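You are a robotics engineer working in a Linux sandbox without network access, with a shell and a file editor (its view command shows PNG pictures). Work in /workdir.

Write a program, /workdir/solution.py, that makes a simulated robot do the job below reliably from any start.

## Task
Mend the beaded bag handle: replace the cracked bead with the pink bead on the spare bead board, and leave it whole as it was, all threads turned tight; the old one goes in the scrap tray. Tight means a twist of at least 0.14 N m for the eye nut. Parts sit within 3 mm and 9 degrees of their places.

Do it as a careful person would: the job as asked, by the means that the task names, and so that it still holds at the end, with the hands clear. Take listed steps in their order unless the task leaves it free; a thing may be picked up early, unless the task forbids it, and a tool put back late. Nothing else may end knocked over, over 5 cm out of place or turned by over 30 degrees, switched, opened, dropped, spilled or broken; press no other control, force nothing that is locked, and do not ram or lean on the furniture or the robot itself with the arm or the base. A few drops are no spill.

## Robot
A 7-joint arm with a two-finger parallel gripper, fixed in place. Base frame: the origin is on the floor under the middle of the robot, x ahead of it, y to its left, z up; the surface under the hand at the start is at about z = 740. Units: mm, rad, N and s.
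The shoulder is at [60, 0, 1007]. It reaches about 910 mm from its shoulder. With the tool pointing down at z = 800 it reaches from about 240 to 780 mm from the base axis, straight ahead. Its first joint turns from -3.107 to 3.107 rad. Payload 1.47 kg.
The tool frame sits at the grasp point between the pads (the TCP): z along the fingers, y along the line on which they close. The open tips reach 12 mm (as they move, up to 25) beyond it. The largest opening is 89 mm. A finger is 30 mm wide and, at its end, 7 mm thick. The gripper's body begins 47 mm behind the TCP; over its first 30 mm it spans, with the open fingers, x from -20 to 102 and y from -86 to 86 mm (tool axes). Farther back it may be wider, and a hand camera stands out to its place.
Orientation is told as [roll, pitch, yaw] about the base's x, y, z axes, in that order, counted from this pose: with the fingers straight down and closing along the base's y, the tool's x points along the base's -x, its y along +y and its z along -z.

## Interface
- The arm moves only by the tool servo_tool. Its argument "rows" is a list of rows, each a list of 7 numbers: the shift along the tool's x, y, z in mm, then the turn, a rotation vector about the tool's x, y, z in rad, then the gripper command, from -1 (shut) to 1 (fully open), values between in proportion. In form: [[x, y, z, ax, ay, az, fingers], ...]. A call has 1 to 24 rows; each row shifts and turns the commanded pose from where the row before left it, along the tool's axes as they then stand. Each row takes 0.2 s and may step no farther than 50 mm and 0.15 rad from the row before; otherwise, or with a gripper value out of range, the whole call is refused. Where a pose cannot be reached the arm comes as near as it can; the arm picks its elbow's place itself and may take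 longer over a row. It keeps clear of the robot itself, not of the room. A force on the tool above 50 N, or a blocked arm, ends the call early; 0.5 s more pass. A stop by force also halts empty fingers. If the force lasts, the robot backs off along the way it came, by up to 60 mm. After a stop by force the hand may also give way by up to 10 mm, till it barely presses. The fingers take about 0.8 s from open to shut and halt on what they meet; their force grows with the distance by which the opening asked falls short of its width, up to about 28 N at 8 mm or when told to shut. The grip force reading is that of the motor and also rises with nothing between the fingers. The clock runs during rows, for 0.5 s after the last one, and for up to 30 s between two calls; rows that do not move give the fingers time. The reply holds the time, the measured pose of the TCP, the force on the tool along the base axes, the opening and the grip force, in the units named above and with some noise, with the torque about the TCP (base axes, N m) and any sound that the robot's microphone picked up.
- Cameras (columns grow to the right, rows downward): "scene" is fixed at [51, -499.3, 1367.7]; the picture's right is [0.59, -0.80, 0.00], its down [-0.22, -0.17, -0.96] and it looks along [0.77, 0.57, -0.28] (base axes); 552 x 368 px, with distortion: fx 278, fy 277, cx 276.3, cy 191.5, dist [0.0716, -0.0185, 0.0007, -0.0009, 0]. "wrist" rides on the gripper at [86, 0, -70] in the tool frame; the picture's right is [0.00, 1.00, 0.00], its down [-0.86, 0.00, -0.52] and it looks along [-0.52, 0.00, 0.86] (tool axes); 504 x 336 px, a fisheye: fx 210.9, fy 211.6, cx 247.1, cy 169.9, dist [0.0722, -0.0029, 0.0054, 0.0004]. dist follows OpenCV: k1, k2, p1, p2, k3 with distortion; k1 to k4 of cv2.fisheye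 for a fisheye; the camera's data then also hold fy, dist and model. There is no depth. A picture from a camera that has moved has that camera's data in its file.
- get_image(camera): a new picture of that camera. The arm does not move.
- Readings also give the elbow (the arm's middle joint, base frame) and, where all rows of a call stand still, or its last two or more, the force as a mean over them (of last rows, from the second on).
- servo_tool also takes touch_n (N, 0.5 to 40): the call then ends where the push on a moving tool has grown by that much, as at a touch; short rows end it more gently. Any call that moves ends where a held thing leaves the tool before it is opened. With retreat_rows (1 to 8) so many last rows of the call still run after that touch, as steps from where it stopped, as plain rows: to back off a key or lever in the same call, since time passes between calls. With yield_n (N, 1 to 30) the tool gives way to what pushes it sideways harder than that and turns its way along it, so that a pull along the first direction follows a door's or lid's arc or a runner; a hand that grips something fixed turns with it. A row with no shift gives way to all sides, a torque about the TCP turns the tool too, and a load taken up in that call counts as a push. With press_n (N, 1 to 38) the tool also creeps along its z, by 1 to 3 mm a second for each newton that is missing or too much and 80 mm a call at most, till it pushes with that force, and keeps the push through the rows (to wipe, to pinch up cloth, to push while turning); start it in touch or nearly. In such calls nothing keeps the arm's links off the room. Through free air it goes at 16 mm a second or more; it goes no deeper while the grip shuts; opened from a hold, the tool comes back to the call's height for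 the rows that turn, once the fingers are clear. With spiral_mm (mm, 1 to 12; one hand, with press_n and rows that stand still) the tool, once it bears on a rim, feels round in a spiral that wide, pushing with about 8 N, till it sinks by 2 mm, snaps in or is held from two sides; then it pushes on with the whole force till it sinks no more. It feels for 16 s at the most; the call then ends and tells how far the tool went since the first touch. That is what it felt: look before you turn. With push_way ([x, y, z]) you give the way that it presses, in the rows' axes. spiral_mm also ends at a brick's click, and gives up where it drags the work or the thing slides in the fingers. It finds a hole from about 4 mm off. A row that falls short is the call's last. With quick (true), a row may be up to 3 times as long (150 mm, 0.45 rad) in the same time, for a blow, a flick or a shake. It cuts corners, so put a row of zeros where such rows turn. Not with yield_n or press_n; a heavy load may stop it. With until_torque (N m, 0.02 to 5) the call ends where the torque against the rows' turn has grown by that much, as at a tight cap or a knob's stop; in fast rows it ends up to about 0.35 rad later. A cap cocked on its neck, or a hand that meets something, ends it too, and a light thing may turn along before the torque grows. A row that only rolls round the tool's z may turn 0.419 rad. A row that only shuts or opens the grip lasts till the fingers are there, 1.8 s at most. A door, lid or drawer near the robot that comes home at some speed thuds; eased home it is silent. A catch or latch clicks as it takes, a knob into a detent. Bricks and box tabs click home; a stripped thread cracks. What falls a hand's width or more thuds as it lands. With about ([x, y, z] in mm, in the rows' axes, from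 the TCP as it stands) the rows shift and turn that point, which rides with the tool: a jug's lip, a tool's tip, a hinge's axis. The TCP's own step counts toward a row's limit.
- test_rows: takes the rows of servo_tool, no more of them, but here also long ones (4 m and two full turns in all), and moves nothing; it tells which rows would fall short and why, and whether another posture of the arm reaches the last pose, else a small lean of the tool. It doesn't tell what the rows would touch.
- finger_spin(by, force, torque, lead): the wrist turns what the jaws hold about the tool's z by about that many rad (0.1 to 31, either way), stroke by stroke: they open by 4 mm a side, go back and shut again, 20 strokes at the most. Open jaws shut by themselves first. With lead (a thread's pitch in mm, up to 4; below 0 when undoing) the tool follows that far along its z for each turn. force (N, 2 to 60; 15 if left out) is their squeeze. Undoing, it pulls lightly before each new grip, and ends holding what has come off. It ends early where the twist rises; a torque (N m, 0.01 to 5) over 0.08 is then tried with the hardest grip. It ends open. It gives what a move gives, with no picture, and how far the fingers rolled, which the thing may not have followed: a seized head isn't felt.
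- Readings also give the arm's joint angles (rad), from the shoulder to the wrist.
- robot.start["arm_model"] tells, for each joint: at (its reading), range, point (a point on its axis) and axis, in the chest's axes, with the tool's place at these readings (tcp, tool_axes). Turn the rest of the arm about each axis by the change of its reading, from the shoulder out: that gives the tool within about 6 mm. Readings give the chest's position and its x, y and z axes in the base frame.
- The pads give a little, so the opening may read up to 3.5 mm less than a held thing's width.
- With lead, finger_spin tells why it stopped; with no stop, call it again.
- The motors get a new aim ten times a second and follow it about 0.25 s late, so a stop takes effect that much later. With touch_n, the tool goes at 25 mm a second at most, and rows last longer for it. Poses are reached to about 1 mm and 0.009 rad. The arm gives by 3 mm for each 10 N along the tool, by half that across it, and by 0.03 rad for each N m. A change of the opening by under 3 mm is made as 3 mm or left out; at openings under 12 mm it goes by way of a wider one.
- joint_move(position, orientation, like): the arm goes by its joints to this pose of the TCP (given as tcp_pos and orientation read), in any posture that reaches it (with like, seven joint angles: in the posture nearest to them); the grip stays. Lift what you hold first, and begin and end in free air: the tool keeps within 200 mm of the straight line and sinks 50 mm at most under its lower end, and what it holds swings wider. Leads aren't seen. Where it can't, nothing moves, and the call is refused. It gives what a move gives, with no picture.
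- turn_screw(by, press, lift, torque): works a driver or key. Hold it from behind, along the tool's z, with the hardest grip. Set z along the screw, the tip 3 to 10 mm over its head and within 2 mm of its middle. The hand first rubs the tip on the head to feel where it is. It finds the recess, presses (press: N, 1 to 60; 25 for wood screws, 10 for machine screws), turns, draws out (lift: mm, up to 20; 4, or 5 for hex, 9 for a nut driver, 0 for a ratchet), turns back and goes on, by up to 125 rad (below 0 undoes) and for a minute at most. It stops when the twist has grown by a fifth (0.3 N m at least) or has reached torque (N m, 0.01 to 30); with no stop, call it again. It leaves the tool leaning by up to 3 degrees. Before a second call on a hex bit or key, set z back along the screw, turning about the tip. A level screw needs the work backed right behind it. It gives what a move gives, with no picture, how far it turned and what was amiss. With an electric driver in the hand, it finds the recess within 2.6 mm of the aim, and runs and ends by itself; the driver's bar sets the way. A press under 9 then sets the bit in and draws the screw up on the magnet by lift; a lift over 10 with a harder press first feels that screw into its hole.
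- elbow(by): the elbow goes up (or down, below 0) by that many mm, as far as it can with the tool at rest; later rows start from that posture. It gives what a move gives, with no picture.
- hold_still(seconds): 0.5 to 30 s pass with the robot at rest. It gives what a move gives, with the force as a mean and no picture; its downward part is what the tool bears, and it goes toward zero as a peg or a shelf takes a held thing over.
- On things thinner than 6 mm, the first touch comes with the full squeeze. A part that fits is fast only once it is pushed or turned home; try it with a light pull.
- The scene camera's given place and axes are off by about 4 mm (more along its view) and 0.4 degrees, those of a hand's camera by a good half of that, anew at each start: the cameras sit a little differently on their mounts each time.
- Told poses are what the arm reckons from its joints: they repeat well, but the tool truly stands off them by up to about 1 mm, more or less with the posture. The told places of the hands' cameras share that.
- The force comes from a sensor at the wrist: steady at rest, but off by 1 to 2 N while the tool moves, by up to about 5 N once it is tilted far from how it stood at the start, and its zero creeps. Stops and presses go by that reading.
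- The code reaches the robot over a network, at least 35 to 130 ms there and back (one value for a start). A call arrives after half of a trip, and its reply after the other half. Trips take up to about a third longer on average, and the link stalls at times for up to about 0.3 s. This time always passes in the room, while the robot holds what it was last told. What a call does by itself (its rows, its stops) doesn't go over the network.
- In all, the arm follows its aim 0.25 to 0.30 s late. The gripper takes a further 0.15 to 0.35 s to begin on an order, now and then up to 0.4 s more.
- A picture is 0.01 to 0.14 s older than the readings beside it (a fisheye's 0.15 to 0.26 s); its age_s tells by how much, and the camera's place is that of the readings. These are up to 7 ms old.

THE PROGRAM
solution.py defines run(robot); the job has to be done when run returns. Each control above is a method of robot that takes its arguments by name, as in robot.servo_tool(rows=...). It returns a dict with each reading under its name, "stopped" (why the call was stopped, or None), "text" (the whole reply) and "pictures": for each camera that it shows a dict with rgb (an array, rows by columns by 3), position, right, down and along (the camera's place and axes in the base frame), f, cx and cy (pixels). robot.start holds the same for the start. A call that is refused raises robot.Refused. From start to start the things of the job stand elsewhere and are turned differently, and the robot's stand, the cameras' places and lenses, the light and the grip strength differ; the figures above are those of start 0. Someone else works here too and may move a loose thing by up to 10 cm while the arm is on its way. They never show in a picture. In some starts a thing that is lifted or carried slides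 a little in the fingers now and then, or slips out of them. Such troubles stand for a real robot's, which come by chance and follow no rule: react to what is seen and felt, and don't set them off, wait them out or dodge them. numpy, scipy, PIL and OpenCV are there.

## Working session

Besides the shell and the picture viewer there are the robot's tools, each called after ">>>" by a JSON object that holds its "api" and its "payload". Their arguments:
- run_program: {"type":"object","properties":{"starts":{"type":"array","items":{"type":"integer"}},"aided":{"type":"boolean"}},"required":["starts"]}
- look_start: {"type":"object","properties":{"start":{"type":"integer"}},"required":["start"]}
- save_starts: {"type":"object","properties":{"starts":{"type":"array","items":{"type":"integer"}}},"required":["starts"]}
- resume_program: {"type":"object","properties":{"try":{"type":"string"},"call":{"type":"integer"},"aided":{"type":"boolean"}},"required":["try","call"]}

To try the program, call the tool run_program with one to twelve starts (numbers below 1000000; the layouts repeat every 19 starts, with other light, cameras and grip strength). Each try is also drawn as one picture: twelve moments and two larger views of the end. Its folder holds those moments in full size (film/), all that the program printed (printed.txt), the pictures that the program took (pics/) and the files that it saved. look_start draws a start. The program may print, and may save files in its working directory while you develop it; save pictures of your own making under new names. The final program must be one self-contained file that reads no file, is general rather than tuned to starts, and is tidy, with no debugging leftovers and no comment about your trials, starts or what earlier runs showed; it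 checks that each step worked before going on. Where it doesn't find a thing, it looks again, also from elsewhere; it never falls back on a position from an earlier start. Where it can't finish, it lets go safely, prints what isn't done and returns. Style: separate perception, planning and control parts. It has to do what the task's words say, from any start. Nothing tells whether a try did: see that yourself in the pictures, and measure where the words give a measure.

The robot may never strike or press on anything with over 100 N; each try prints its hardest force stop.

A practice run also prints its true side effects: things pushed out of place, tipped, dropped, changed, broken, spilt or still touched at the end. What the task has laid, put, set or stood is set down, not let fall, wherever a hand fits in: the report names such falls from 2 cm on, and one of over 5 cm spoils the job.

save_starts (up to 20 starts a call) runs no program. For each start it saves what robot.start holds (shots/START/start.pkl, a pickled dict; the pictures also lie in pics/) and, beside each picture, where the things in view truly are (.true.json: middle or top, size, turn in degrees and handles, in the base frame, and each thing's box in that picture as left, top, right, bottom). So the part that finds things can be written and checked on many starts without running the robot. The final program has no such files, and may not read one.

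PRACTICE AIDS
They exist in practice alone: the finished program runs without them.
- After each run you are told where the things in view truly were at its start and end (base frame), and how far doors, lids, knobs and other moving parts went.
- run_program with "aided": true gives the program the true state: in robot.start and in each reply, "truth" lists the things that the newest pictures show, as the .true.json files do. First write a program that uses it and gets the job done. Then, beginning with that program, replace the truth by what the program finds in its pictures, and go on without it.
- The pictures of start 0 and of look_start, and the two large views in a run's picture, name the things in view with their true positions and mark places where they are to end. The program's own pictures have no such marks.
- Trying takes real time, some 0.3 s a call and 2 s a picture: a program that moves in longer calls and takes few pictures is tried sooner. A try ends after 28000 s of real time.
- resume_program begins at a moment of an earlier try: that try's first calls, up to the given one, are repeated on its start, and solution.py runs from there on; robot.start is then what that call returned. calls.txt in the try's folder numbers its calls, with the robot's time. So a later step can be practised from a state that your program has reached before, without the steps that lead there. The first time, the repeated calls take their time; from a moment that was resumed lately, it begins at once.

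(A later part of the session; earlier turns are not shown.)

```bash
cd /workdir; cat src/1_perception.py
```

```text
# ======================================================================================
# Perception
# ======================================================================================

# Hue (degrees), hue tolerance and saturation range of the log colour ratios, taken
# relative to the table top so that the light's and the camera's cast drop out.
COLOURS = {
    "pink": (39, 12, 0.25, 9.0),
    "red": (13, 12, 0.35, 9.0),
    "teal": (170, 20, 0.22, 9.0),
    "gold": (-75, 20, 0.28, 9.0),
    "blue": (122, 15, 0.40, 9.0),
    "grey": (121, 24, 0.11, 0.34),
    "wood": (-63, 24, 0.06, 0.26),
    "cream": (0, 180, 0.0, 0.08),      # the table's own tint
}


class View:
    """One wrist picture: its geometry, its colours and which pixels the hand leaves free."""

    def __init__(self, picture, readings, mount_error=np.zeros(3), tint=None):
        self.picture = picture
        self.tcp = np.array(readings["tcp_pos"], float)
        self.tool = tool_axes(readings["orientation"])
        self.gap = readings["finger_gap"]
        self.eye = np.array(picture["position"], float) + self.tool @ mount_error
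        self.axes = np.column_stack([picture["right"], picture["down"], picture["along"]])
        smooth = cv2.GaussianBlur(picture["rgb"].astype(np.float32), (0, 0), 0.7)
        logs = np.log(smooth + 6.0)
        self.light = logs.mean(axis=2)
        self.free = self._free_pixels()
        ratios = np.dstack([logs[..., 0] - logs[..., 1], logs[..., 2] - logs[..., 1]])
        self.tint = self._commonest(ratios) if tint is None else tint
        self.chroma = (ratios - self.tint).astype(np.float32)
        self.looks = np.dstack([self.chroma, 0.4 * self.light])

    def project(self, points):
        x, y, z = np.moveaxis((np.asarray(points, float) - self.eye) @ self.axes, -1, 0)
        off_axis = np.hypot(x, y) + 1e-9
        theta = np.arctan2(off_axis, z)
        scale = theta * np.polyval([*self.picture["dist"][3::-1], 1.0], theta ** 2) / off_axis
        return np.stack([self.picture["cx"] + self.picture["f"] * scale * x,
                         self.picture["cy"] + self.picture["fy"] * scale * y], axis=-1)

    @staticmethod
    def read(image, pixels):
        """An image's values at sub-pixel places; 0 outside it."""
        maps = np.ascontiguousarray(pixels, np.float32).reshape(-1, pixels.shape[-2], 2)
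        values = cv2.remap(image, maps, None, cv2.INTER_LINEAR)
        return values.reshape(pixels.shape[:-1] + image.shape[2:])

    def sample(self, image, points):
        return self.read(image, self.project(points))

    def mask(self, *colours):
        a, b = self.chroma[..., 0], self.chroma[..., 1]
        hue, saturation = np.degrees(np.arctan2(b, a)), np.hypot(a, b)
        found = np.zeros(hue.shape, bool)
        for colour in colours:
            middle, tolerance, least, most = COLOURS[colour]
            found |= ((np.abs((hue - middle + 180) % 360 - 180) <= tolerance)
                      & (saturation >= least) & (saturation <= most))
        return found.astype(np.float32)

    def hide(self, points):
        """Leave out the pixels that a convex body covers."""
        self._cover(self.free, points)

    def _cover(self, image, points):
        hull = cv2.convexHull(np.round(self.project(points)).astype(np.int32))
        cv2.fillConvexPoly(image, hull, 0.0)

    def _free_pixels(self):
        rows, columns = np.indices(self.light.shape)
        from_middle = np.hypot(columns - self.picture["cx"], rows - self.picture["cy"])
        free = (from_middle < 1.13 * self.picture["f"]).astype(np.float32)
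        corners = np.indices((2, 2, 2)).reshape(3, -1).T
        for low, high in hand_boxes(self.gap)[:9]:
            self._cover(free, self.tcp + (low + corners * (high - low)) @ self.tool.T)
        return cv2.erode(free, np.ones((3, 3)))

    def _commonest(self, ratios):
        """The commonest tint in the picture, which is that of the table top."""
        values = ratios[self.free > 0][::7]
        tint = np.median(values, axis=0)
        for window in (0.12, 0.06, 0.04, 0.03):
            near = values[np.linalg.norm(values - tint, axis=1) < window]
            if len(near):
                tint = np.median(near, axis=0)
        return tint


class Plan:
    """A view laid flat on a level plane: a square map around a point."""

    def __init__(self, view, middle, half_size, z, cell):
        steps = np.arange(-half_size, half_size + cell / 2, cell)
        self.cell = cell
        self.xy = np.asarray(middle) + np.stack(np.meshgrid(steps, steps), axis=-1)
        self.pixels = view.project(at(self.xy, z))
        self.seen = (view.read(view.free, self.pixels) > 0.5).astype(np.float32)

    def offsets(self, reach):
        count = math.ceil(reach / self.cell)
        steps = np.arange(-count, count + 1) * self.cell
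        return np.stack(np.meshgrid(steps, steps), axis=-1)

    def mean(self, image, region, least_seen=0.6):
        """An image's mean over a region centred on each cell, and the share of it in sight."""
        kernel = (region / region.sum()).astype(np.float32)
        total, share = (cv2.filter2D(layer, -1, kernel, borderType=cv2.BORDER_CONSTANT)
                        for layer in (View.read(image, self.pixels) * self.seen, self.seen))
        return total / np.maximum(share, least_seen), share


def find_mount_error(view):
    """The wrist camera's offset from its told place (tool frame), from the finger tips' edges."""
    tip, side = tip_reach(view.gap), view.gap / 2
    along = np.linspace(0.1, 0.9, 12)[:, None]
    points, outward = [], []
    for y in (side, -side):
        corner = np.array([-15.0, y, tip])
        for end, normal in (([15.0, y, tip], [0, 0, 1.0]), ([-15.0, y, tip - 25], [-1.0, 0, 0])):
            points.append(corner + along * (np.array(end) - corner))
            outward.append(np.tile(normal, (len(along), 1)))
    points, outward = np.vstack(points), np.vstack(outward)
    brightness = np.exp(view.light)

    def pixels(local):
        return view.project(view.tcp + local @ view.tool.T)

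    tangents = np.gradient(pixels(points).reshape(4, -1, 2), axis=1).reshape(-1, 2)
    normals = tangents[:, ::-1] * [1, -1] / np.linalg.norm(tangents, axis=1, keepdims=True)
    normals *= np.sign(((pixels(points + outward) - pixels(points)) * normals).sum(axis=1))[:, None]

    def sharpness(errors):
        edge = pixels(points - np.asarray(errors)[..., None, :])
        step = view.read(brightness, edge + normals) - view.read(brightness, edge - normals)
        return step.mean(axis=-1)

    coarse = (np.indices((13, 13, 13)).reshape(3, -1).T - 6) * 0.9
    first = coarse[np.argmax(sharpness(coarse))]
    simplex = first + np.vstack([np.zeros(3), 0.6 * np.eye(3)])
    return minimize(lambda error: -sharpness(error), first, method="Nelder-Mead",
                    options={"initial_simplex": simplex, "xatol": 0.03, "fatol": 1.0}).x


def find_shape(view, shape, table_z, near, reach, least_score=0.5):
    """The Footprint of a flat thing within reach of a point, or None."""
    length, _, height = shape.blocks[0]
    size = max(block[0] for block in shape.blocks) / 2 + 20
    mask = view.mask(*shape.colours)

    def best(middle, within, cell, yaws):
        plan = Plan(view, middle, within + size, table_z + 0.75 * height, cell)
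        offsets = plan.offsets(math.hypot(size, shape.blocks[0][1] / 2 + 12))
        allowed = np.linalg.norm(plan.xy - middle, axis=-1) <= within
        results = []
        for yaw in yaws:
            placed = Footprint(shape, np.zeros(2), yaw)
            depth = np.max([placed.depth(offsets, i) for i in range(len(shape.blocks))], axis=0)
            body = np.clip(depth / cell + 0.5, 0, 1)
            border = np.clip(14 / cell - np.abs(depth) / cell, 0, 1)
            whole, _ = plan.mean(mask, body, least_seen=0.35)
            inside, _ = plan.mean(mask, border * body)
            outside, share = plan.mean(mask, border * (1 - body), least_seen=0.3)
            score = ((inside + whole) / 2 - outside) * allowed * (share > 0.3)
            cell_index = np.unravel_index(np.argmax(score), score.shape)
            results.append((score[cell_index], Footprint(shape, plan.xy[cell_index], yaw)))
        return max(results, key=lambda result: result[0])

    _, rough = best(np.asarray(near, float), reach, 4.0, np.radians(np.arange(0, 180, 6)))
    score, fine = best(rough.xy, 7.0, max(1.0, length / 120), rough.yaw + np.radians(np.arange(-5, 6)))
    return fine if score >= least_score else None


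def find_paper(view, table_z, near, reach, bead_tray):
    """Obstacle points for the leaflet: a wide, pale area that is taken to rise from its edge."""
    plan = Plan(view, near, reach, table_z, 8.0)
    pale = view.read(view.mask("grey"), plan.pixels) * plan.seen > 0.5
    if bead_tray is not None:
        pale &= bead_tray.depth(plan.xy) < -25
    pale = cv2.morphologyEx(pale.astype(np.uint8), cv2.MORPH_OPEN, np.ones((4, 4)))
    pale = cv2.morphologyEx(pale, cv2.MORPH_CLOSE, np.ones((15, 15)))
    inward = cv2.distanceTransform(pale, cv2.DIST_L2, 3) * plan.cell
    return np.column_stack([plan.xy[pale > 0], table_z + np.minimum(2 * inward[pale > 0], 265)])


def find_candidates(view, kind, floor, near, reach):
    """Places within reach of a point that look like a part of this kind, the likeliest first."""
    plan = Plan(view, near, reach + 30, floor + kind.height / 2, 2.0)
    distance = np.linalg.norm(plan.offsets(kind.radius + 12), axis=-1)
    disc = (distance <= kind.radius - 1) * 1.0
    ring = ((distance >= kind.radius + 4) & (distance <= kind.radius + 11)) * 1.0
    mask = view.mask(kind.colour)
    filled, share = plan.mean(mask, disc)
    score = filled - plan.mean(mask, ring, least_seen=0.3)[0]
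    if kind is CREAM:                  # on the table it stands out by its brightness alone
        brighter = plan.mean(view.light, disc, 0.1)[0] - plan.mean(view.light, ring, 0.1)[0]
        score = np.maximum(score, np.minimum(4 * brighter, 1) * filled * (filled > 0.6))
    distance = np.linalg.norm(plan.xy - near, axis=-1)
    score *= (share > 0.5) & (distance <= reach)
    ranks = score - distance / 1500
    places = []
    while len(places) < 6:
        cell_index = np.unravel_index(np.argmax(np.where(score > 0.25, ranks, -9)), score.shape)
        if score[cell_index] <= 0.25:
            break
        places.append(plan.xy[cell_index])
        score[np.linalg.norm(plan.xy - places[-1], axis=-1) < 1.6 * kind.radius] = 0
    return places


def part_frame(part):
    """A resting part's foot (the middle of its lower face) and the way from there to its top."""
    if not part.lying:
        return at(part.xy, part.floor), UP
    axis = at(direction(part.angle), 0)
    return at(part.xy, part.floor + part.kind.radius) - axis * part.kind.height / 2, axis


def ring_around(middle, axis, radius):
    first = np.cross(axis, [0.3, 0.5, 0.81])
    first /= np.linalg.norm(first)
    return middle + circle(radius) @ np.array([first, np.cross(axis, first)])


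def body_points(kind, foot, axis):
    """Points on a part's surface whose hull is its outline."""
    profile = [(level, kind.radius - inset)
               for rise, inset in ((0, kind.bevel), (0.3 * kind.bevel, 0.3 * kind.bevel), (kind.bevel, 0))
               for level in (rise, kind.height - rise)]
    if kind is NUT:
        profile.append((NUT_HEIGHT, 0.35 * EYE_WIDTH))
    return np.vstack([ring_around(foot + level * axis, axis, radius) for level, radius in profile])


class Outline:
    """The outline of a convex body in a view, scored for small level shifts of the body."""

    def __init__(self, view, points, count=40):
        self.view = view
        hull = cv2.convexHull(view.project(points).astype(np.float32))[:, 0].astype(float)
        closed = np.vstack([hull, hull[:1]])
        run = np.r_[0, np.cumsum(np.linalg.norm(np.diff(closed, axis=0), axis=1))]
        places = np.linspace(0, run[-1], count, endpoint=False)
        self.pixels = np.column_stack([np.interp(places, run, closed[:, i]) for i in (0, 1)])
        tangents = np.roll(self.pixels, -1, axis=0) - np.roll(self.pixels, 1, axis=0)
        normals = tangents[:, ::-1] * [1, -1] / (np.linalg.norm(tangents, axis=1, keepdims=True) + 1e-9)
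        self.normals = normals * np.sign(((self.pixels - self.pixels.mean(axis=0)) * normals).sum())
        middle = points.mean(axis=0)
        self.per_mm = view.project(middle + np.eye(3)[:2]) - view.project(middle)

    def _across(self, image, shifts, half_width):
        pixels = self.pixels + (shifts @ self.per_mm)[:, None, :]
        step = half_width * self.normals
        seen = self.view.read(self.view.free, pixels)
        weights = seen / np.maximum(seen.sum(axis=1, keepdims=True), 0.5 * seen.shape[1])
        return self.view.read(image, pixels - step) - self.view.read(image, pixels + step), weights

    def sharpness(self, shifts):
        """How clear an edge runs all along the outline."""
        change, weights = self._across(self.view.looks, shifts, 1.0)
        return (np.log1p(np.linalg.norm(change, axis=-1) / 0.1) * weights).sum(axis=1)

    def contrast(self, image, shifts, half_width=2.0):
        """How much higher an image is just inside the outline than just outside."""
        change, weights = self._across(image, shifts, half_width)
        return (change * weights).sum(axis=1)


def hole_outline(view, kind, foot, axis):
    """The outline of the bead's hole on the face that is turned to the camera, if one is."""
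    for face, normal in ((foot + kind.height * axis, axis), (foot, -axis)):
        sight = view.eye - face
        if kind is not NUT and sight @ normal > 0.3 * np.linalg.norm(sight):
            return Outline(view, ring_around(face, axis, HOLE_RADIUS), 16)
    return None


def best_shift(score, reach):
    """The level shift within reach that scores highest, and that score."""
    shift = np.zeros(2)
    for half, step in ((reach, 0.7), (0.8, 0.16)):
        shifts = shift + grid(half, half, step)
        scores = score(shifts)
        shift = shifts[np.argmax(scores)]
    return shift, float(scores.max())


def fit_body(views, masks, kind, foot, axis, reach):
    """Slide a part's model until it matches the views; gives the level shift and the match."""
    models = [(Outline(view, body_points(kind, foot, axis)), hole_outline(view, kind, foot, axis), mask)
              for view, mask in zip(views, masks)]

    def score(shifts):
        return np.mean([outline.sharpness(shifts) + 0.5 * outline.contrast(mask, shifts)
                        + (0 if hole is None else 0.5 * hole.sharpness(shifts))
                        for outline, hole, mask in models], axis=0)

    return best_shift(score, reach)


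def fit_part(views, part, reach, angles=None):
    """The part's best place (and angle, out of the given ones), and how well it matches there."""
    masks = [view.mask(part.kind.colour) for view in views]
    results = []
    for angle in [part.angle] if angles is None else angles:
        trial = replace(part, angle=angle)
        shift, match = fit_body(views, masks, part.kind, *part_frame(trial), reach)
        results.append((replace(trial, xy=part.xy + shift), match))
    return max(results, key=lambda result: result[1])


def fit_lying(views, part):
    span = 360 if part.kind is NUT else 180
    rough, _ = fit_part(views, replace(part, lying=True), 12.0, np.radians(np.arange(0, span, 10)))
    return fit_part(views, rough, 2.0, rough.angle + np.radians(np.arange(-8, 9, 2)))


def colour_share(view, kind, foot, axis=UP):
    """The share of a part's upper side that shows its colour."""
    if axis[2] > 0.5:
        radii = np.linspace(HOLE_RADIUS + 1.5, kind.radius - 1.5, 3)
        points = np.vstack([ring_around(foot + kind.height * axis, axis, radius) for radius in radii])
    else:
        across = grid(0.35 * kind.height, 0.6 * kind.radius, 2.0) @ np.array([axis, np.cross(UP, axis)])
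        points = foot + axis * kind.height / 2 + 0.8 * kind.radius * UP + across
    seen = view.sample(view.free, points)
    return float((view.sample(view.mask(kind.colour), points) * seen).sum() / max(seen.sum(), 10))


def hole_darkness(view, part):
    """How much darker an upright bead's hole is than the face around it."""
    top = at(part.xy, part.floor + part.kind.height)
    hole, face = (view.sample(view.light, ring_around(top, UP, radius)) for radius in (1.5, HOLE_RADIUS + 2.5))
    return float(np.median(face) - np.median(hole))


def fit_rod_tip(view, xy, tip_z):
    """The middle of the rod's tip as seen from above, and how clear its edge is."""
    outline = Outline(view, at(xy + circle(ROD_RADIUS), tip_z - 1.0), 24)
    shift, match = best_shift(outline.sharpness, 2.5)
    return xy + shift, match


def crack_strength(view, xy, level):
    """How strongly thin dark lines mark the side of a pink bead that faces the camera."""
    arcs, rises = np.meshgrid(np.arange(-13, 13.1, 0.5), np.arange(4, 17.1, 0.5))
    angles = bearing(view.eye[:2] - xy) + arcs / PINK.radius
    points = np.dstack([xy[0] + PINK.radius * np.cos(angles), xy[1] + PINK.radius * np.sin(angles), level + rises])
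    side = view.sample(view.light, points)
    side = np.minimum(side, cv2.morphologyEx(side, cv2.MORPH_OPEN, np.ones((7, 7))) + 0.05)   # no highlights
    lines = cv2.morphologyEx(side, cv2.MORPH_BLACKHAT, np.ones((9, 9)), borderType=cv2.BORDER_REPLICATE)
    return float(np.percentile(lines, 95))
```

```bash
cd /workdir; cat dev/base.py dev/kin.py; cat /tmp/t1.py; cat dev/mont.py
```

```text
import math, pickle
import numpy as np, cv2
from scipy.spatial.transform import Rotation as Rot
R0=np.diag([-1.,1.,-1.])
def rot_of(o): return Rot.from_euler('xyz',o).as_matrix()@R0
def ori_of(R): return list(Rot.from_matrix(R@R0).as_euler('xyz'))
def hand(heading,tilt):
    "camera above"
    return rot_of([0,tilt,heading+math.pi])
class Arm:
    def __init__(s,robot):
        s.r=robot; s.last=robot.start; s.grip=1.0; s.n=0; s.log=[]
    @property
    def p(s): return np.array(s.last['tcp_pos'],float)
    @property
    def R(s): return rot_of(s.last['orientation'])
    def rows(s,p,R,step=40,turn=0.13,grip=None):
        g=s.grip if grip is None else grip
        p0,Ra=s.p,s.R
        rv=Rot.from_matrix(Ra.T@R).as_rotvec(); d=np.array(p,float)-p0
        n=max(1,math.ceil(np.linalg.norm(d)/step),math.ceil(np.linalg.norm(rv)/turn))
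        rows=[]
        for i in range(n):
            Ri=Ra@Rot.from_rotvec(rv*i/n).as_matrix()
            rows.append([*map(float,Ri.T@d/n),*map(float,rv/n),g])
        return rows
    def go(s,p,R=None,step=40,turn=0.13,grip=None,**k):
        if R is None: R=s.R
        if grip is not None: s.grip=grip
        rows=s.rows(p,R,step,turn)
        for i in range(0,len(rows),24):
            s.last=s.r.servo_tool(rows=rows[i:i+24],**k)
            if s.last['stopped']: print('STOP',s.last['stopped']); break
        e=s.p-p; er=Rot.from_matrix(s.R@R.T).as_rotvec()
        print('go',np.round(p,1),'err',np.round(e,1),np.round(er,3),'F',s.last['contact_force'],'gap',s.last['finger_gap'],'q',s.last['joint angles'],'t',s.last['time'])
        return s.last
    def fingers(s,g,n=1):
        s.grip=g; s.last=s.r.servo_tool(rows=[[0,0,0,0,0,0,g]]*n)
        print('fingers',g,s.last['finger_gap'],s.last['finger_force'],s.last['contact_force'],s.p)
    def snap(s,cam='wrist',tag=''):
        r=s.r.get_image(camera=cam); pic=r['pictures'][cam]
        s.seen=r.get('truth',[])
        d={k:v for k,v in {**s.last,**r}.items() if k!='pictures'}; d['pic']=pic; d['tag']=tag
        pickle.dump(d,open(f'snap_{s.n:03d}.pkl','wb')); s.n+=1
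        return pic
    def truth(s,*names):
        t=s.seen
        for x in t:
            if any(n in x['name'] for n in names): print('   T',x['name'],x.get('centre'),x.get('yaw'),x.get('tilt'))
    def say(s,tag=''):
        l=s.last; print(tag,l['tcp_pos'],l['orientation'],'F',l['contact_force'],'M',l['wrist_torque'],'gap',l['finger_gap'],l['finger_force'],l['stopped'],{k:v for k,v in l.items() if k not in KNOWN})
KNOWN={'stopped', 'text', 'time', 'tcp_pos', 'orientation', 'contact_force', 'wrist_torque', 'finger_gap', 'finger_force', 'joint angles', 'elbow', "joints allow a turn about the tool's z of", 'chest position', 'chest axes', 'truth', 'pictures'}
Z=np.array([0,0,1.])
def gap2g(g): return 2*g/88.8-1
import numpy as np, pickle, math
from scipy.spatial.transform import Rotation as Rot
from base import *
class Kin:
    def __init__(s,start):
        m=start['arm_model']; s.at=np.array(m['at']); s.pt=np.array(m['point'])+np.array(start['chest position']); s.ax=np.array(m['axis']); s.ax/=np.linalg.norm(s.ax,axis=1)[:,None]
        s.tcp=np.array(m['tcp'])+np.array(start['chest position']); s.T=np.array(m['tool_axes']).T; s.rng=np.array(m['range'])
    def fk(s,q):
        R=np.eye(3); t=np.zeros(3); pts=[]; axs=[]
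        for i in range(7):
            pts.append(R@s.pt[i]+t); axs.append(R@s.ax[i])
            Ri=Rot.from_rotvec(s.ax[i]*(q[i]-s.at[i])).as_matrix()
            t=t+R@(s.pt[i]-Ri@s.pt[i]); R=R@Ri
        return R@s.tcp+t,R@s.T,np.array(pts),np.array(axs)
    def jac(s,q):
        p,R,pts,axs=s.fk(q); return p,R,np.vstack([np.cross(axs,p-pts).T/300,axs.T]),pts
    def ik(s,p,R,q):
        q=np.array(q,float)
        for it in range(80):
            pp,RR,J,_=s.jac(q); e=np.r_[(p-pp)/300,Rot.from_matrix(R@RR.T).as_rotvec()]
            if np.linalg.norm(e)<1e-4: return q
            d=J.T@np.linalg.solve(J@J.T+1e-3*np.eye(6),e); d*=min(1,0.4/np.abs(d).max()); q=np.clip(q+d,s.rng[:,0],s.rng[:,1])
        return None
import pickle,time,glob,json
exec(open('/workdir/src/0_head.py').read()+open('/workdir/src/1_perception.py').read())
np.set_printoptions(precision=1,suppress=True,linewidth=220)
def L(f): return pickle.load(open(f,'rb'))
t=time.time()
for s in range(19):
    d=L(f'/workdir/shots/{s}/start.pkl'); v=View(d['pictures']['wrist'],d)
    T={t['name']:t for c in('scene','wrist') for t in json.load(open(f'/workdir/shots/{s}/pics/000_{c}.true.json'))['things']}
    j=find_shape(v,JIG,740,v.eye[:2],650,0.3)
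    print(s,None if j is None else (j.xy-T['eye nut']['centre'][:2],round(math.degrees(j.yaw))),end='; ')
print(time.time()-t)
for st in (4,7,10,11,13,14,16):
    D=[L(f'/workdir/runs/012_start{st}/snap_{i:03d}.pkl') for i in range(5)]
    T={t['name']:t for d in D for t in d['truth'] if 'centre' in t and (t['name']!='pink bead' or t['centre'][2]<770)}
    rod=np.array(T['eye nut']['centre'][:2]); tint=View(D[0]['pic'],D[0]).tint
    es=[find_mount_error(View(d['pic'],d)) for d in D]; e=es[1]
    V=[View(d['pic'],d,e,tint) for d in D]
    o=[st,'mount',e,np.std(es,0)]
    for sh,n in ((JIG,'eye nut'),(BEAD_TRAY,'bead tray'),(SCRAP_TRAY,'scrap tray'),(BOARD,'spare bead board')):
        f=find_shape(V[0],sh,740,rod,400); o+=[n[:5],None if f is None else (f.xy-T[n]['centre'][:2],round((math.degrees(f.yaw)-T[n]['yaw']+90)%180-90))]
    p,m=fit_part([V[1]],Part(NUT,'',rod+[2,1],917),6); o+=['\n    nut',p.xy-rod,round(m,2)]
    sp=np.array(T['pink bead']['centre'][:2]); o+=['cand',[c-sp for c in find_candidates(V[0],PINK,740,rod,400)]]
    p,m=fit_part([V[3]],Part(PINK,'',sp+[2,1],740),6); o+=['spare',p.xy-sp,round(m,2),round(hole_darkness(V[3],p),2),'crack',round(crack_strength(V[4],rod,799),2),round(crack_strength(V[2],rod,873),2)]
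    print(*o)
print(time.time()-t)
import sys,pickle,glob
from PIL import Image,ImageDraw
# usage: mont.py out cols scale crop(l,t,r,b|-) files...
out,cols,sc,crop=sys.argv[1],int(sys.argv[2]),float(sys.argv[3]),sys.argv[4]
ims=[]
for f in sys.argv[5:]:
    im=Image.fromarray(pickle.load(open(f,'rb'))['pic']['rgb']) if f.endswith('pkl') else Image.open(f).convert('RGB')
    if crop!='-': im=im.crop(tuple(map(int,crop.split(','))))
    im=im.resize((int(im.width*sc),int(im.height*sc)),Image.BICUBIC)
    ImageDraw.Draw(im).text((3,3),f.split('/')[-1],fill=(255,255,0)); ims.append(im)
w=max(i.width for i in ims);h=max(i.height for i in ims)
M=Image.new('RGB',(w*cols,h*((len(ims)+cols-1)//cols)))
for i,im in enumerate(ims): M.paste(im,(w*(i%cols),h*(i//cols)))
M.save(out)
```

```bash
cd /workdir; python3 dev/mont.py /tmp/m.png 2 1.6 - start0/pics/000_scene.png start0/pics/000_wrist.png runs/012_start4/snap_000.pkl runs/012_start4/snap_001.pkl runs/012_start4/snap_002.pkl runs/012_start4/snap_003.pkl; cat solution.py | tail -60; cat dev/e8.py | head -120
```

```text
        print('go',np.round(p,1),'err',np.round(e,1),np.round(er,3),'F',s.last['contact_force'],'gap',s.last['finger_gap'],'q',s.last['joint angles'],'t',s.last['time'])
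        return s.last
    def fingers(s,g,n=1):
        s.grip=g; s.last=s.r.servo_tool(rows=[[0,0,0,0,0,0,g]]*n)
        print('fingers',g,s.last['finger_gap'],s.last['finger_force'],s.last['contact_force'],s.p)
    def snap(s,cam='wrist',tag=''):
        r=s.r.get_image(camera=cam); pic=r['pictures'][cam]
        s.seen=r.get('truth',[])
        d={k:v for k,v in {**s.last,**r}.items() if k!='pictures'}; d['pic']=pic; d['tag']=tag
        pickle.dump(d,open(f'snap_{s.n:03d}.pkl','wb')); s.n+=1
        return pic
    def truth(s,*names):
        t=s.seen
        for x in t:
            if any(n in x['name'] for n in names): print('   T',x['name'],x.get('centre'),x.get('yaw'),x.get('tilt'))
    def say(s,tag=''):
        l=s.last; print(tag,l['tcp_pos'],l['orientation'],'F',l['contact_force'],'M',l['wrist_torque'],'gap',l['finger_gap'],l['finger_force'],l['stopped'],{k:v for k,v in l.items() if k not in KNOWN})
KNOWN={'stopped', 'text', 'time', 'tcp_pos', 'orientation', 'contact_force', 'wrist_torque', 'finger_gap', 'finger_force', 'joint angles', 'elbow', "joints allow a turn about the tool's z of", 'chest position', 'chest axes', 'truth', 'pictures'}
Z=np.array([0,0,1.])
def gap2g(g): return 2*g/88.8-1
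import numpy as np, pickle, math
from scipy.spatial.transform import Rotation as Rot
class Kin:
    def __init__(s,start):
        m=start['arm_model']; s.at=np.array(m['at']); s.pt=np.array(m['point'])+np.array(start['chest position']); s.ax=np.array(m['axis']); s.ax/=np.linalg.norm(s.ax,axis=1)[:,None]
        s.tcp=np.array(m['tcp'])+np.array(start['chest position']); s.T=np.array(m['tool_axes']).T; s.rng=np.array(m['range'])
    def fk(s,q):
        R=np.eye(3); t=np.zeros(3); pts=[]; axs=[]
        for i in range(7):
            pts.append(R@s.pt[i]+t); axs.append(R@s.ax[i])
            Ri=Rot.from_rotvec(s.ax[i]*(q[i]-s.at[i])).as_matrix()
            t=t+R@(s.pt[i]-Ri@s.pt[i]); R=R@Ri
        return R@s.tcp+t,R@s.T,np.array(pts),np.array(axs)
    def jac(s,q):
        p,R,pts,axs=s.fk(q); return p,R,np.vstack([np.cross(axs,p-pts).T/300,axs.T]),pts
    def ik(s,p,R,q):
        q=np.array(q,float)
        for it in range(80):
            pp,RR,J,_=s.jac(q); e=np.r_[(p-pp)/300,Rot.from_matrix(R@RR.T).as_rotvec()]
            if np.linalg.norm(e)<1e-4: return q
            d=J.T@np.linalg.solve(J@J.T+1e-3*np.eye(6),e); d*=min(1,0.4/np.abs(d).max()); q=np.clip(q+d,s.rng[:,0],s.rng[:,1])
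        return None
def run(robot):
    import io,contextlib
    with contextlib.redirect_stdout(io.StringIO()): collect(robot)
def collect(robot):
    a=Arm(robot); k=Kin(robot.start); T=robot.start['truth']
    rod=np.array([t['centre'] for t in T if t['name']=='eye nut'][0])[:2]
    sp=np.array([t['centre'] for t in T if t['name']=='pink bead' and t['centre'][2]<770][0])[:2]
    def over(xy,zc,h,tilt):
        R=hand(h,tilt); return np.array([xy[0],xy[1],zc])-R@np.array([86,0,-70.]),R
    ph=math.atan2(rod[1],rod[0]); A=math.radians(47.5)
    p,R=over(rod+[8,-6],1140,ph,0.26); q=k.ik(p,R,[ph,0.3,0,1.5,0,1.2,0])
    a.last=robot.joint_move(position=list(p),orientation=ori_of(R),like=list(q)); a.snap(tag='survey')
    a.go(*over(rod+[2,-2],1110,ph-0.9,A)); a.snap(tag='stack')
    a.go(*over(rod+[-90,-30],1110,ph-0.9,A)); a.snap(tag='side')
    ps=math.atan2(sp[1],sp[0])
    a.go(*over(sp+[3,2],1110,ps-0.8,A)); a.snap(tag='spare high')
    a.go(*over(rod+[-150,0],1110,ph-0.9,A))
    a.go(*over(rod+[-130,0],930,ph-0.5,A+0.1)); a.snap(tag='crack')
A=math.radians(47.5)
def tcp_for(xy,zc,h):
    return np.array([xy[0]-6.5*math.cos(h),xy[1]-6.5*math.sin(h),zc+27.8])
def run(robot):
    a=Arm(robot); a.grip=gap2g(34)
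    rod=np.array([650.,250.,0]); ph=math.atan2(250,650)
    def brief(tag):
        l=a.last; print(tag,l['tcp_pos'],l['orientation'],l['contact_force'],l['finger_gap'],l['stopped'],l.get('heard',''),l.get('mean force',''))
    def mv(p,R=None,n=2,**k):
        R=a.R if R is None else R
        for j in range(n):
            rows=a.rows(p,R,**k)
            for i in range(0,len(rows),24): a.last=robot.servo_tool(rows=rows[i:i+24])
            if a.last['stopped']: print('STOP',a.last['stopped'])
    def fin(g):
        a.grip=g; a.last=robot.servo_tool(rows=[[0,0,0,0,0,0,g]])
    def down(d,t=3):
        a.last=robot.servo_tool(rows=a.rows(a.p-Z*d,a.R,step=1.5),touch_n=t); brief('touch')

    def roll(t,g,step=0.2,lead=0,**k):
        n=math.ceil(abs(t)/step); a.last=robot.servo_tool(rows=[[0,0,lead*t/n/2/math.pi,0,0,t/n,g]]*n,**k)
    def still(): 
        a.last=robot.hold_still(seconds=0.5); return a.last.get('mean force',a.last['contact_force'])[2]
    def yaw():
        a.snap(); return [(t['centre'],t['yaw']) for t in a.seen if t['name']=='eye nut']
    O=gap2g(34); h0=-math.pi/2; z=961.
    for cyc,seat in enumerate((0,0.5,-0.5)):
        out=[]
        for i in range(16):
            mv(rod+Z*z,hand(h0,0)); f0=still(); fin(-1); g=a.last['finger_gap']
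            if i==0:
                T=[]
                for j in range(8): roll(-0.1,-1,0.05); T.append(a.last['wrist_torque'][2])
                print('loosen',T,g); roll(-math.pi+0.8,-1,lead=1)
            else: roll(-math.pi,-1,lead=1)
            z+=0.5
            if i>=10:
                a.last=robot.servo_tool(rows=[[0,0,-1,0,0,0,-1]]*4); f=still()-f0; out.append((i,round(f,2)))
                if f>-1.3: break
                a.last=robot.servo_tool(rows=[[0,0,1,0,0,0,-1]]*4)
            fin(O); roll(math.pi,O,0.4)
        print(out)
        mv(a.p+Z*10,None,1); mv(rod+Z*(z+10),hand(h0+math.pi+seat,0)); down(16,2+2*cyc); z=a.p[2]; print('seat',yaw())
        tot=0
        for i in range(16):
            t=math.pi+(seat if i==0 else 0)
            roll(t,-1,lead=1,until_torque=0.08); z-=t/2/math.pi
            if a.last['stopped']: break
            fin(O); roll(-math.pi,O,0.4); mv(rod+Z*z,hand(h0+math.pi,0),1); fin(-1)
        print('snug',i,a.last['orientation'][2],a.last['wrist_torque'][2],yaw())
        T=[]
        for j in range(40):
            a.last=robot.servo_tool(rows=[[0,0,0,0,0,0.04,-1]]*2+[[0,0,0,0,0,0,-1]]*2); l=a.last
            T.append((round(math.degrees(l['orientation'][2]))%180,l['wrist_torque'][2],*([l['heard']] if 'heard' in l else [])))
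            if l['wrist_torque'][2]>(0.21 if cyc<2 else 0.7) or 'heard' in l or (cyc==2 and j>24): break
        print(T); fin(O); print('tight',yaw())
        y=[t['yaw'] for t in a.seen if t['name']=='eye nut'][0]
        h0=(math.radians(y)+2.2)%math.pi-2.2; z=961.
```

View /tmp/m.png

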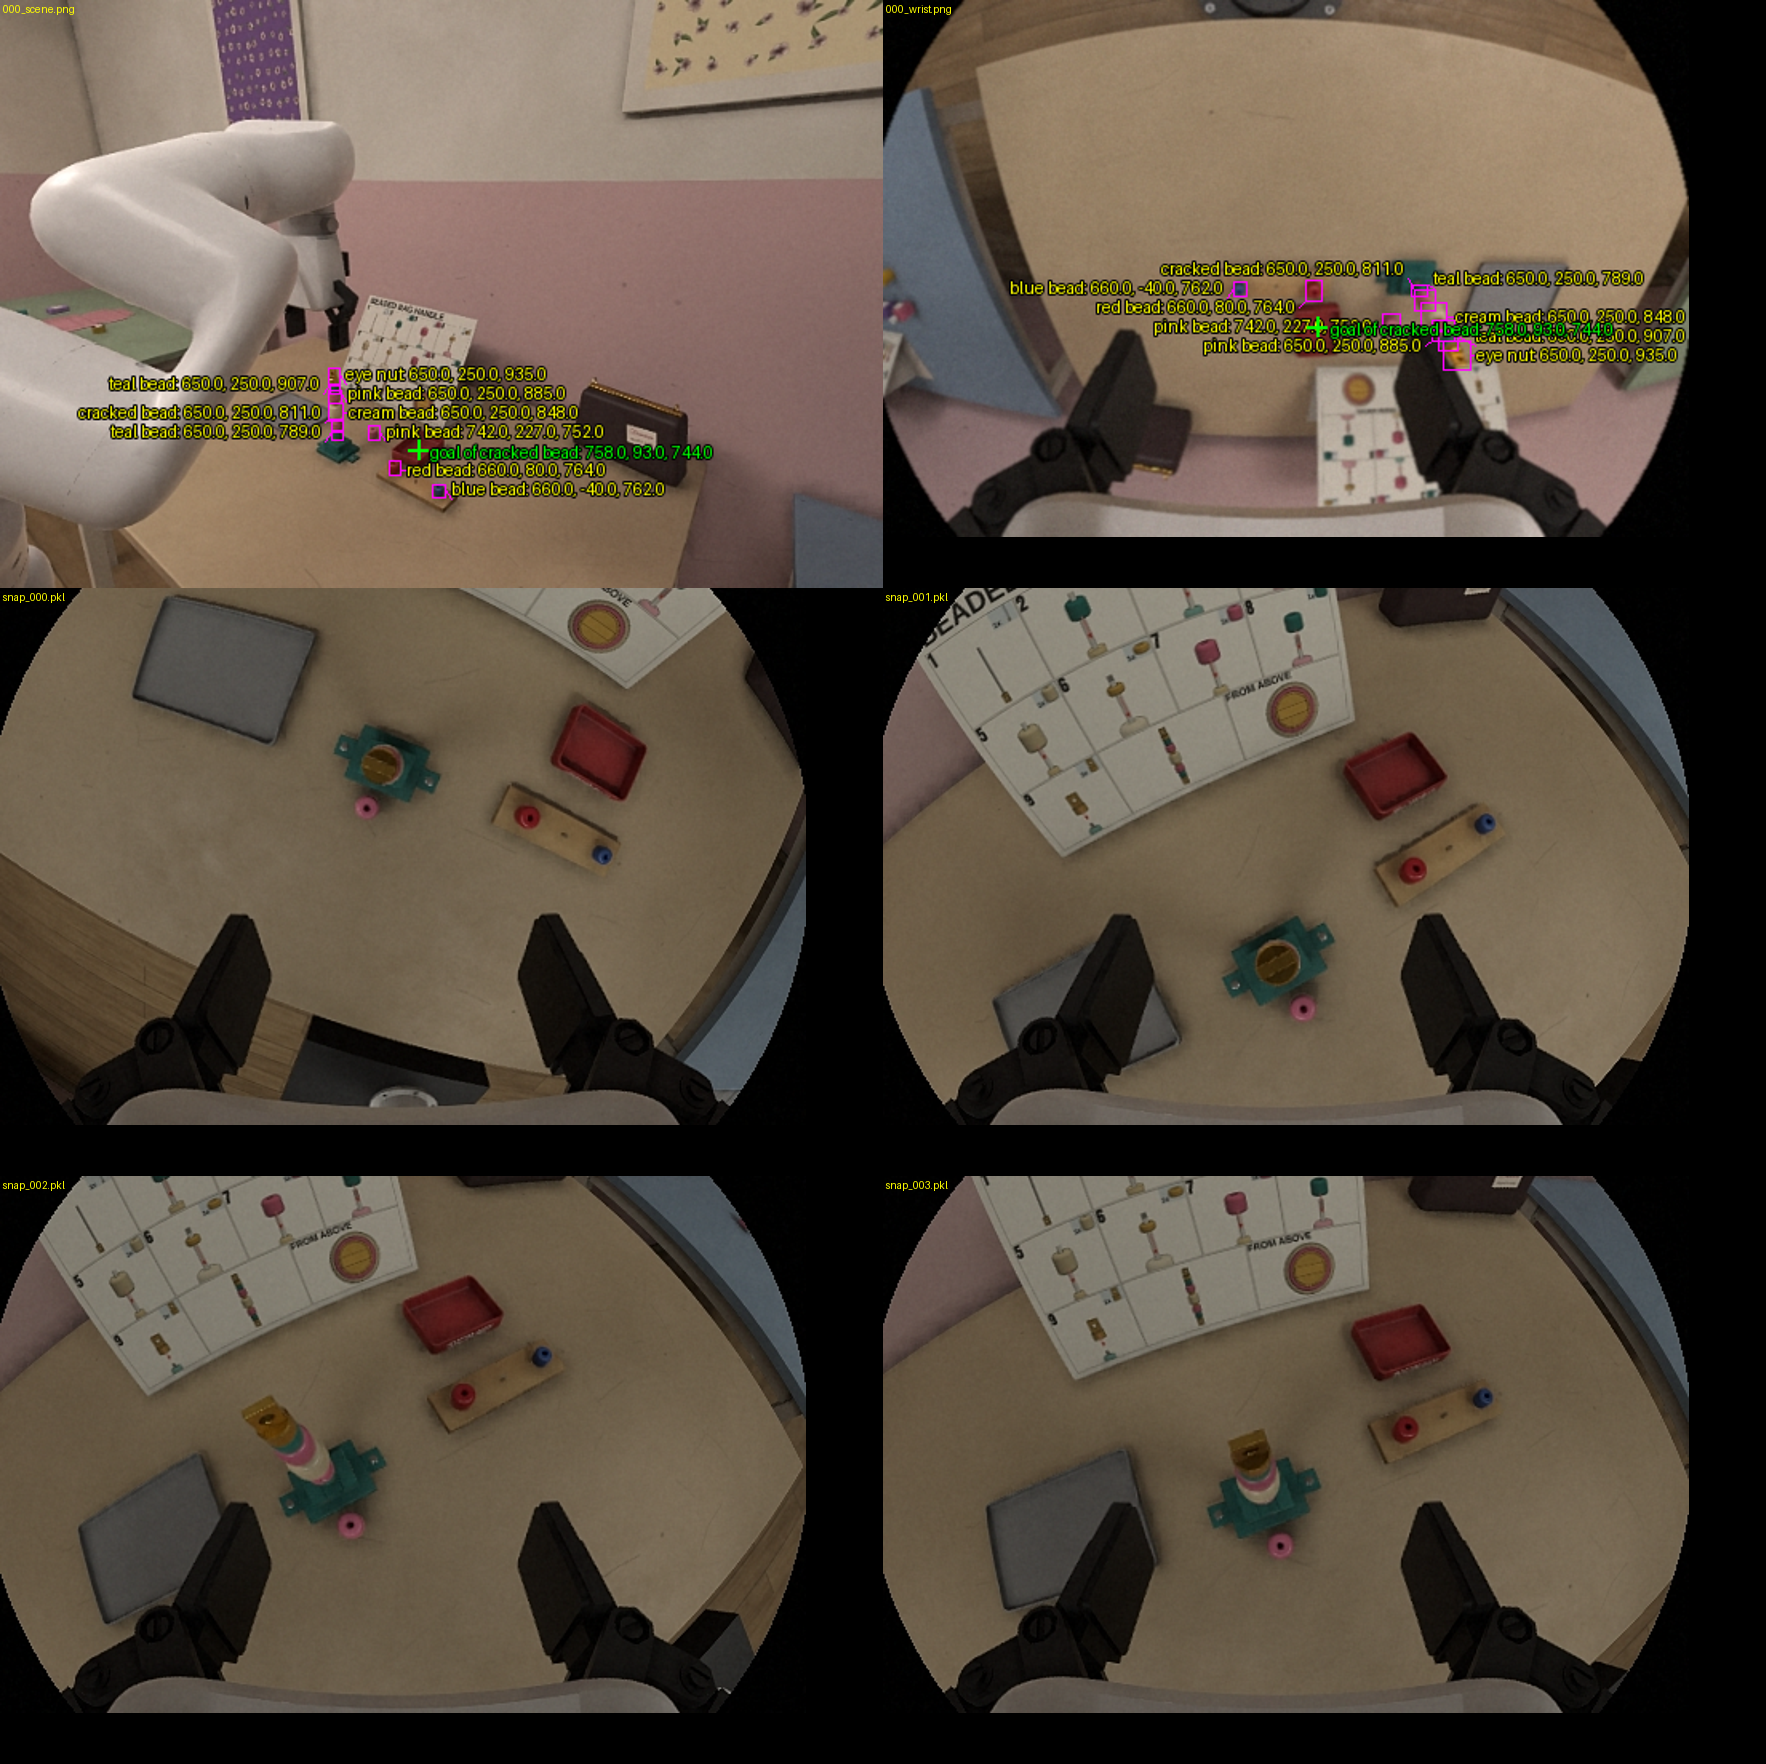

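```bash
cd /workdir; python3 - <<'E'
import pickle,glob,json,math
for f in sorted(glob.glob('runs/008_start0/snap_*.pkl')):
    d=pickle.load(open(f,'rb')); print(f[-7:-4],d['tag'],d['tcp_pos'],d['finger_gap'],end=' | ')
print()
for f in sorted(glob.glob('runs/009_start0/snap_*.pkl')):
    d=pickle.load(open(f,'rb')); print(f[-7:-4],d['tag'],d['tcp_pos'],d['finger_gap'],end=' | ')
print()
for s in range(19):
    T={}
    for c in('scene','wrist'):
        for t in json.load(open(f'shots/{s}/pics/000_{c}.true.json'))['things']:
            if 'centre' in t and (t['name']!='pink bead' or t['centre'][2]<770): T[t['name']]=t
    o=[s]
    for n in ('eye nut','pink bead','scrap tray','spare bead board','bead tray'):
        t=T.get(n); o.append(None if t is None else (n[:5],[round(x) for x in t['centre'][:2]],round(t['yaw'])))
    print(*o)
print([ (k,v.get('centre'),v.get('size')) for k,v in T.items()])
d=pickle.load(open('shots/0/start.pkl','rb')); print(d['arm_model']); print(d.keys())
E
python3 dev/mont.py /tmp/m.png 4 2 130,130,370,330 runs/008_start0/snap_00{0,1,2,3,4,5,6,7}.pkl runs/008_start0/snap_01{4,5,6,7}.pkl runs/008_start0/snap_02{1,2,3,4}.pkl
```

```text
000  [645.2, 404.4, 778.8] 22.1 | 001  [644.1, 404.5, 900.8] 36.0 | 002 above teal [644.8, 253.4, 977.5] 32.7 | 003 at teal [643.0, 253.7, 928.5] 32.7 | 004 grip teal [643.1, 253.7, 928.6] 22.1 | 005 lift teal [644.9, 253.0, 966.3] 22.1 | 006 set teal [711.3, 521.1, 897.3] 22.1 | 007 open teal [711.3, 521.2, 897.4] 34.0 | 008 left teal [710.5, 524.8, 890.3] 34.0 | 009 above pink [643.9, 251.2, 978.3] 38.9 | 010 at pink [644.8, 254.2, 904.7] 38.9 | 011 grip pink [644.4, 253.8, 904.9] 26.7 | 012 lift pink [644.4, 253.3, 966.7] 26.7 | 013 set pink [720.8, 507.4, 776.0] 26.7 | 014 open pink [720.8, 507.4, 776.0] 38.9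 | 015 left pink [724.0, 510.8, 826.7] 38.9 | 016 above spacer [644.3, 253.2, 977.3] 29.7 | 017 at spacer [644.2, 253.9, 893.9] 29.7 | 018 grip spacer [644.2, 253.8, 893.9] 18.2 | 019 lift spacer [644.7, 253.6, 965.3] 18.2 | 020 set spacer [723.6, 462.0, 773.8] 18.2 | 021 open spacer [723.6, 462.0, 773.7] 29.7 | 022 left spacer [723.7, 459.9, 827.5] 29.7 | 023 above cream [645.1, 254.0, 978.0] 43.6 | 024 at cream [644.5, 253.3, 864.2] 43.6 | 025 grip cream [644.3, 253.5, 864.1] 31.7 | 026 lift cream [644.8, 254.2, 967.0] 31.7 | 027 set cream [659.4, 559.4, 776.2] 31.7 | 028 open cream [659.4, 559.4, 776.2] 43.6 | 029 left cream [658.0, 560.5, 828.2] 43.6 | 030 above spacer [644.2, 252.9, 978.0] 29.7 | 031 at spacer [644.5, 253.2, 852.9] 29.7 | 032 grip spacer [644.4, 253.2, 852.8] 18.2 | 033 lift spacer [644.9, 253.4, 964.9] 18.2 | 034 set spacer [658.9, 510.2, 773.8] 18.2 | 035 open spacer [658.9, 510.1, 773.7] 29.7 | 036 left spacer [658.2, 509.7, 827.4] 29.7 | 037 above cracked [645.0, 253.8, 978.0] 38.3 | 038 at cracked [644.3, 253.3, 830.9] 38.3 | 039 grip cracked [644.3, 253.2, 830.9] 26.7 | 040 lift cracked [643.9, 253.4, 966.3] 26.7 | 041 set cracked [658.8, 460.4, 775.8] 26.7 | 042 open cracked [658.7, 460.3, 775.7] 38.9 | 043 left cracked [658.6, 460.2, 827.4] 38.9 | 044  [644.6, 253.3, 978.1] 38.9 | 045  [618.8, 253.6, 962.6] 38.9 | 046  [618.6, 253.6, 907.3] 38.9 | 
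000 [0, 0] [644.8, 253.0, 962.4] 26.7 | 001  [644.8, 252.8, 948.7] 26.7 | 002 [1, 0] [646.2, 253.0, 962.7] 26.7 | 003  [646.6, 252.8, 949.0] 26.7 | 004 [0, 1.5] [644.3, 254.6, 962.5] 26.7 | 005  [645.1, 253.9, 948.3] 26.7 | 006 [-1.5, 0] [642.6, 253.7, 962.2] 26.7 | 007  [643.3, 253.5, 958.2] 26.7 | 008  [648.1, 253.0, 891.1] 26.7 | 009 [0, -2] [643.8, 251.2, 961.7] 26.7 | 010  [644.7, 250.6, 958.1] 26.7 | 011  [647.6, 248.7, 891.7] 26.7 | 012 [2.5, 0] [647.5, 253.6, 962.5] 26.7 | 013  [648.3, 253.4, 948.6] 26.7 | 014 [-3, 0] [642.0, 253.6, 963.7] 26.7 | 015  [641.9, 253.7, 958.3] 26.7 | 016  [642.2, 254.5, 958.2] 26.7 | 
0 ('eye n', [650, 250], -90) ('pink ', [742, 227], 34) None None None
1 ('eye n', [600, 200], -90) ('pink ', [559, 129], -136) None ('spare', [610, -30], -90) None
2 ('eye n', [650, 200], -90) ('pink ', [616, 144], -106) ('scrap', [561, 7], 13) None None
3 ('eye n', [600, 250], -90) ('pink ', [676, 36], 110) None None None
4 ('eye n', [600, 250], -90) ('pink ', [547, 252], -139) None None None
5 ('eye n', [550, 150], -90) ('pink ', [516, 204], 27) None ('spare', [560, -80], -90) None
6 ('eye n', [650, 200], -90) ('pink ', [756, 108], -136) None ('spare', [660, -30], -90) None
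7 ('eye n', [650, 250], -90) ('pink ', [670, 151], -32) None None None
8 ('eye n', [550, 250], -90) ('pink ', [651, 184], -153) None None None
9 ('eye n', [550, 300], -90) ('pink ', [485, 344], 8) None ('spare', [560, 70], -90) None
10 ('eye n', [700, 150], -90) ('pink ', [774, 99], 29) None None None
11 ('eye n', [600, 250], -90) ('pink ', [515, 241], -165) None ('spare', [610, 20], -90) None
12 ('eye n', [550, 100], -90) ('pink ', [491, -10], -42) ('scrap', [670, -130], -90) ('spare', [560, -130], -90) None
13 ('eye n', [600, 300], -90) ('pink ', [612, 195], -44) None None None
14 ('eye n', [566, -424], -135) ('pink ', [403, -504], 151) None None None
15 ('eye n', [600, 150], -90) ('pink ', [518, 31], -11) None None None
16 ('eye n', [600, 200], -90) ('pink ', [590, 104], -57) None None None
17 ('eye n', [550, 150], -90) ('pink ', [474, 88], -34) None ('spare', [560, -80], -90) None
18 ('eye n', [550, 250], -90) ('pink ', [651, 183], -77) ('scrap', [455, 95], 86) ('spare', [560, 20], -90) None
[('teal bead', [550.0, 250.0, 907.0], [22.0, 21.0, 20.0]), ('pink bead', [651.0, 183.0, 752.0], [27.0, 26.0, 24.0]), ('cream bead', [550.0, 250.0, 848.0], [32.0, 30.0, 32.0]), ('eye nut', [550.0, 250.0, 935.0], [22.0, 22.0, 36.0]), ('cracked bead', [550.0, 250.0, 811.0], [27.0, 26.0, 24.0]), ('blue bead', [560.0, -40.0, 762.0], [22.0, 21.0, 20.0]), ('scrap tray', [455.0, 95.0, 752.0], [110.0, 80.0, 25.0]), ('spare bead board', [560.0, 20.0, 751.0], [180.0, 50.0, 22.0])]
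{'at': [1.50412, -0.70145, -0.91124, 1.79315, -0.55013, 1.78931, -2.54836], 'range': [[-3.05433, 3.05433], [-2.02458, 2.05949], [-3.05433, 3.05433], [-0.05236, 3.15905], [-3.05433, 3.05433], [-1.65806, 3.10669], [-3.05433, 3.05433]], 'point': [[60.0, 0.0, 0.0], [60.0, 0.0, 0.0], [47.4, -188.6, 223.8], [90.4, -166.9, 244.6], [378.3, -21.4, 383.5], [378.3, -21.4, 383.5], [441.3, 21.1, 286.5]], 'axis': [[0.0, 0.0, 1.0], [-0.9978, 0.0666, 0.0], [-0.043, -0.6438, 0.764], [-0.5712, 0.6432, 0.5099], [0.809, 0.5462, 0.2172], [-0.5595, 0.8288, -0.0005], [0.0006, -0.0001, -1.0]], 'slides': [False, False, False, False, False, False, False], 'tcp': [441.4, 21.1, 136.7], 'tool_axes': [[-1.0, -0.0005, -0.0006], [-0.0005, 1.0, -0.0001], [0.0006, -0.0001, -1.0]]}
dict_keys(['stopped', 'text', 'time', 'tcp_pos', 'orientation', 'contact_force', 'wrist_torque', 'finger_gap', 'finger_force', 'joint angles', 'elbow', 'chest position', 'chest axes', 'pictures', 'arm_model'])
```

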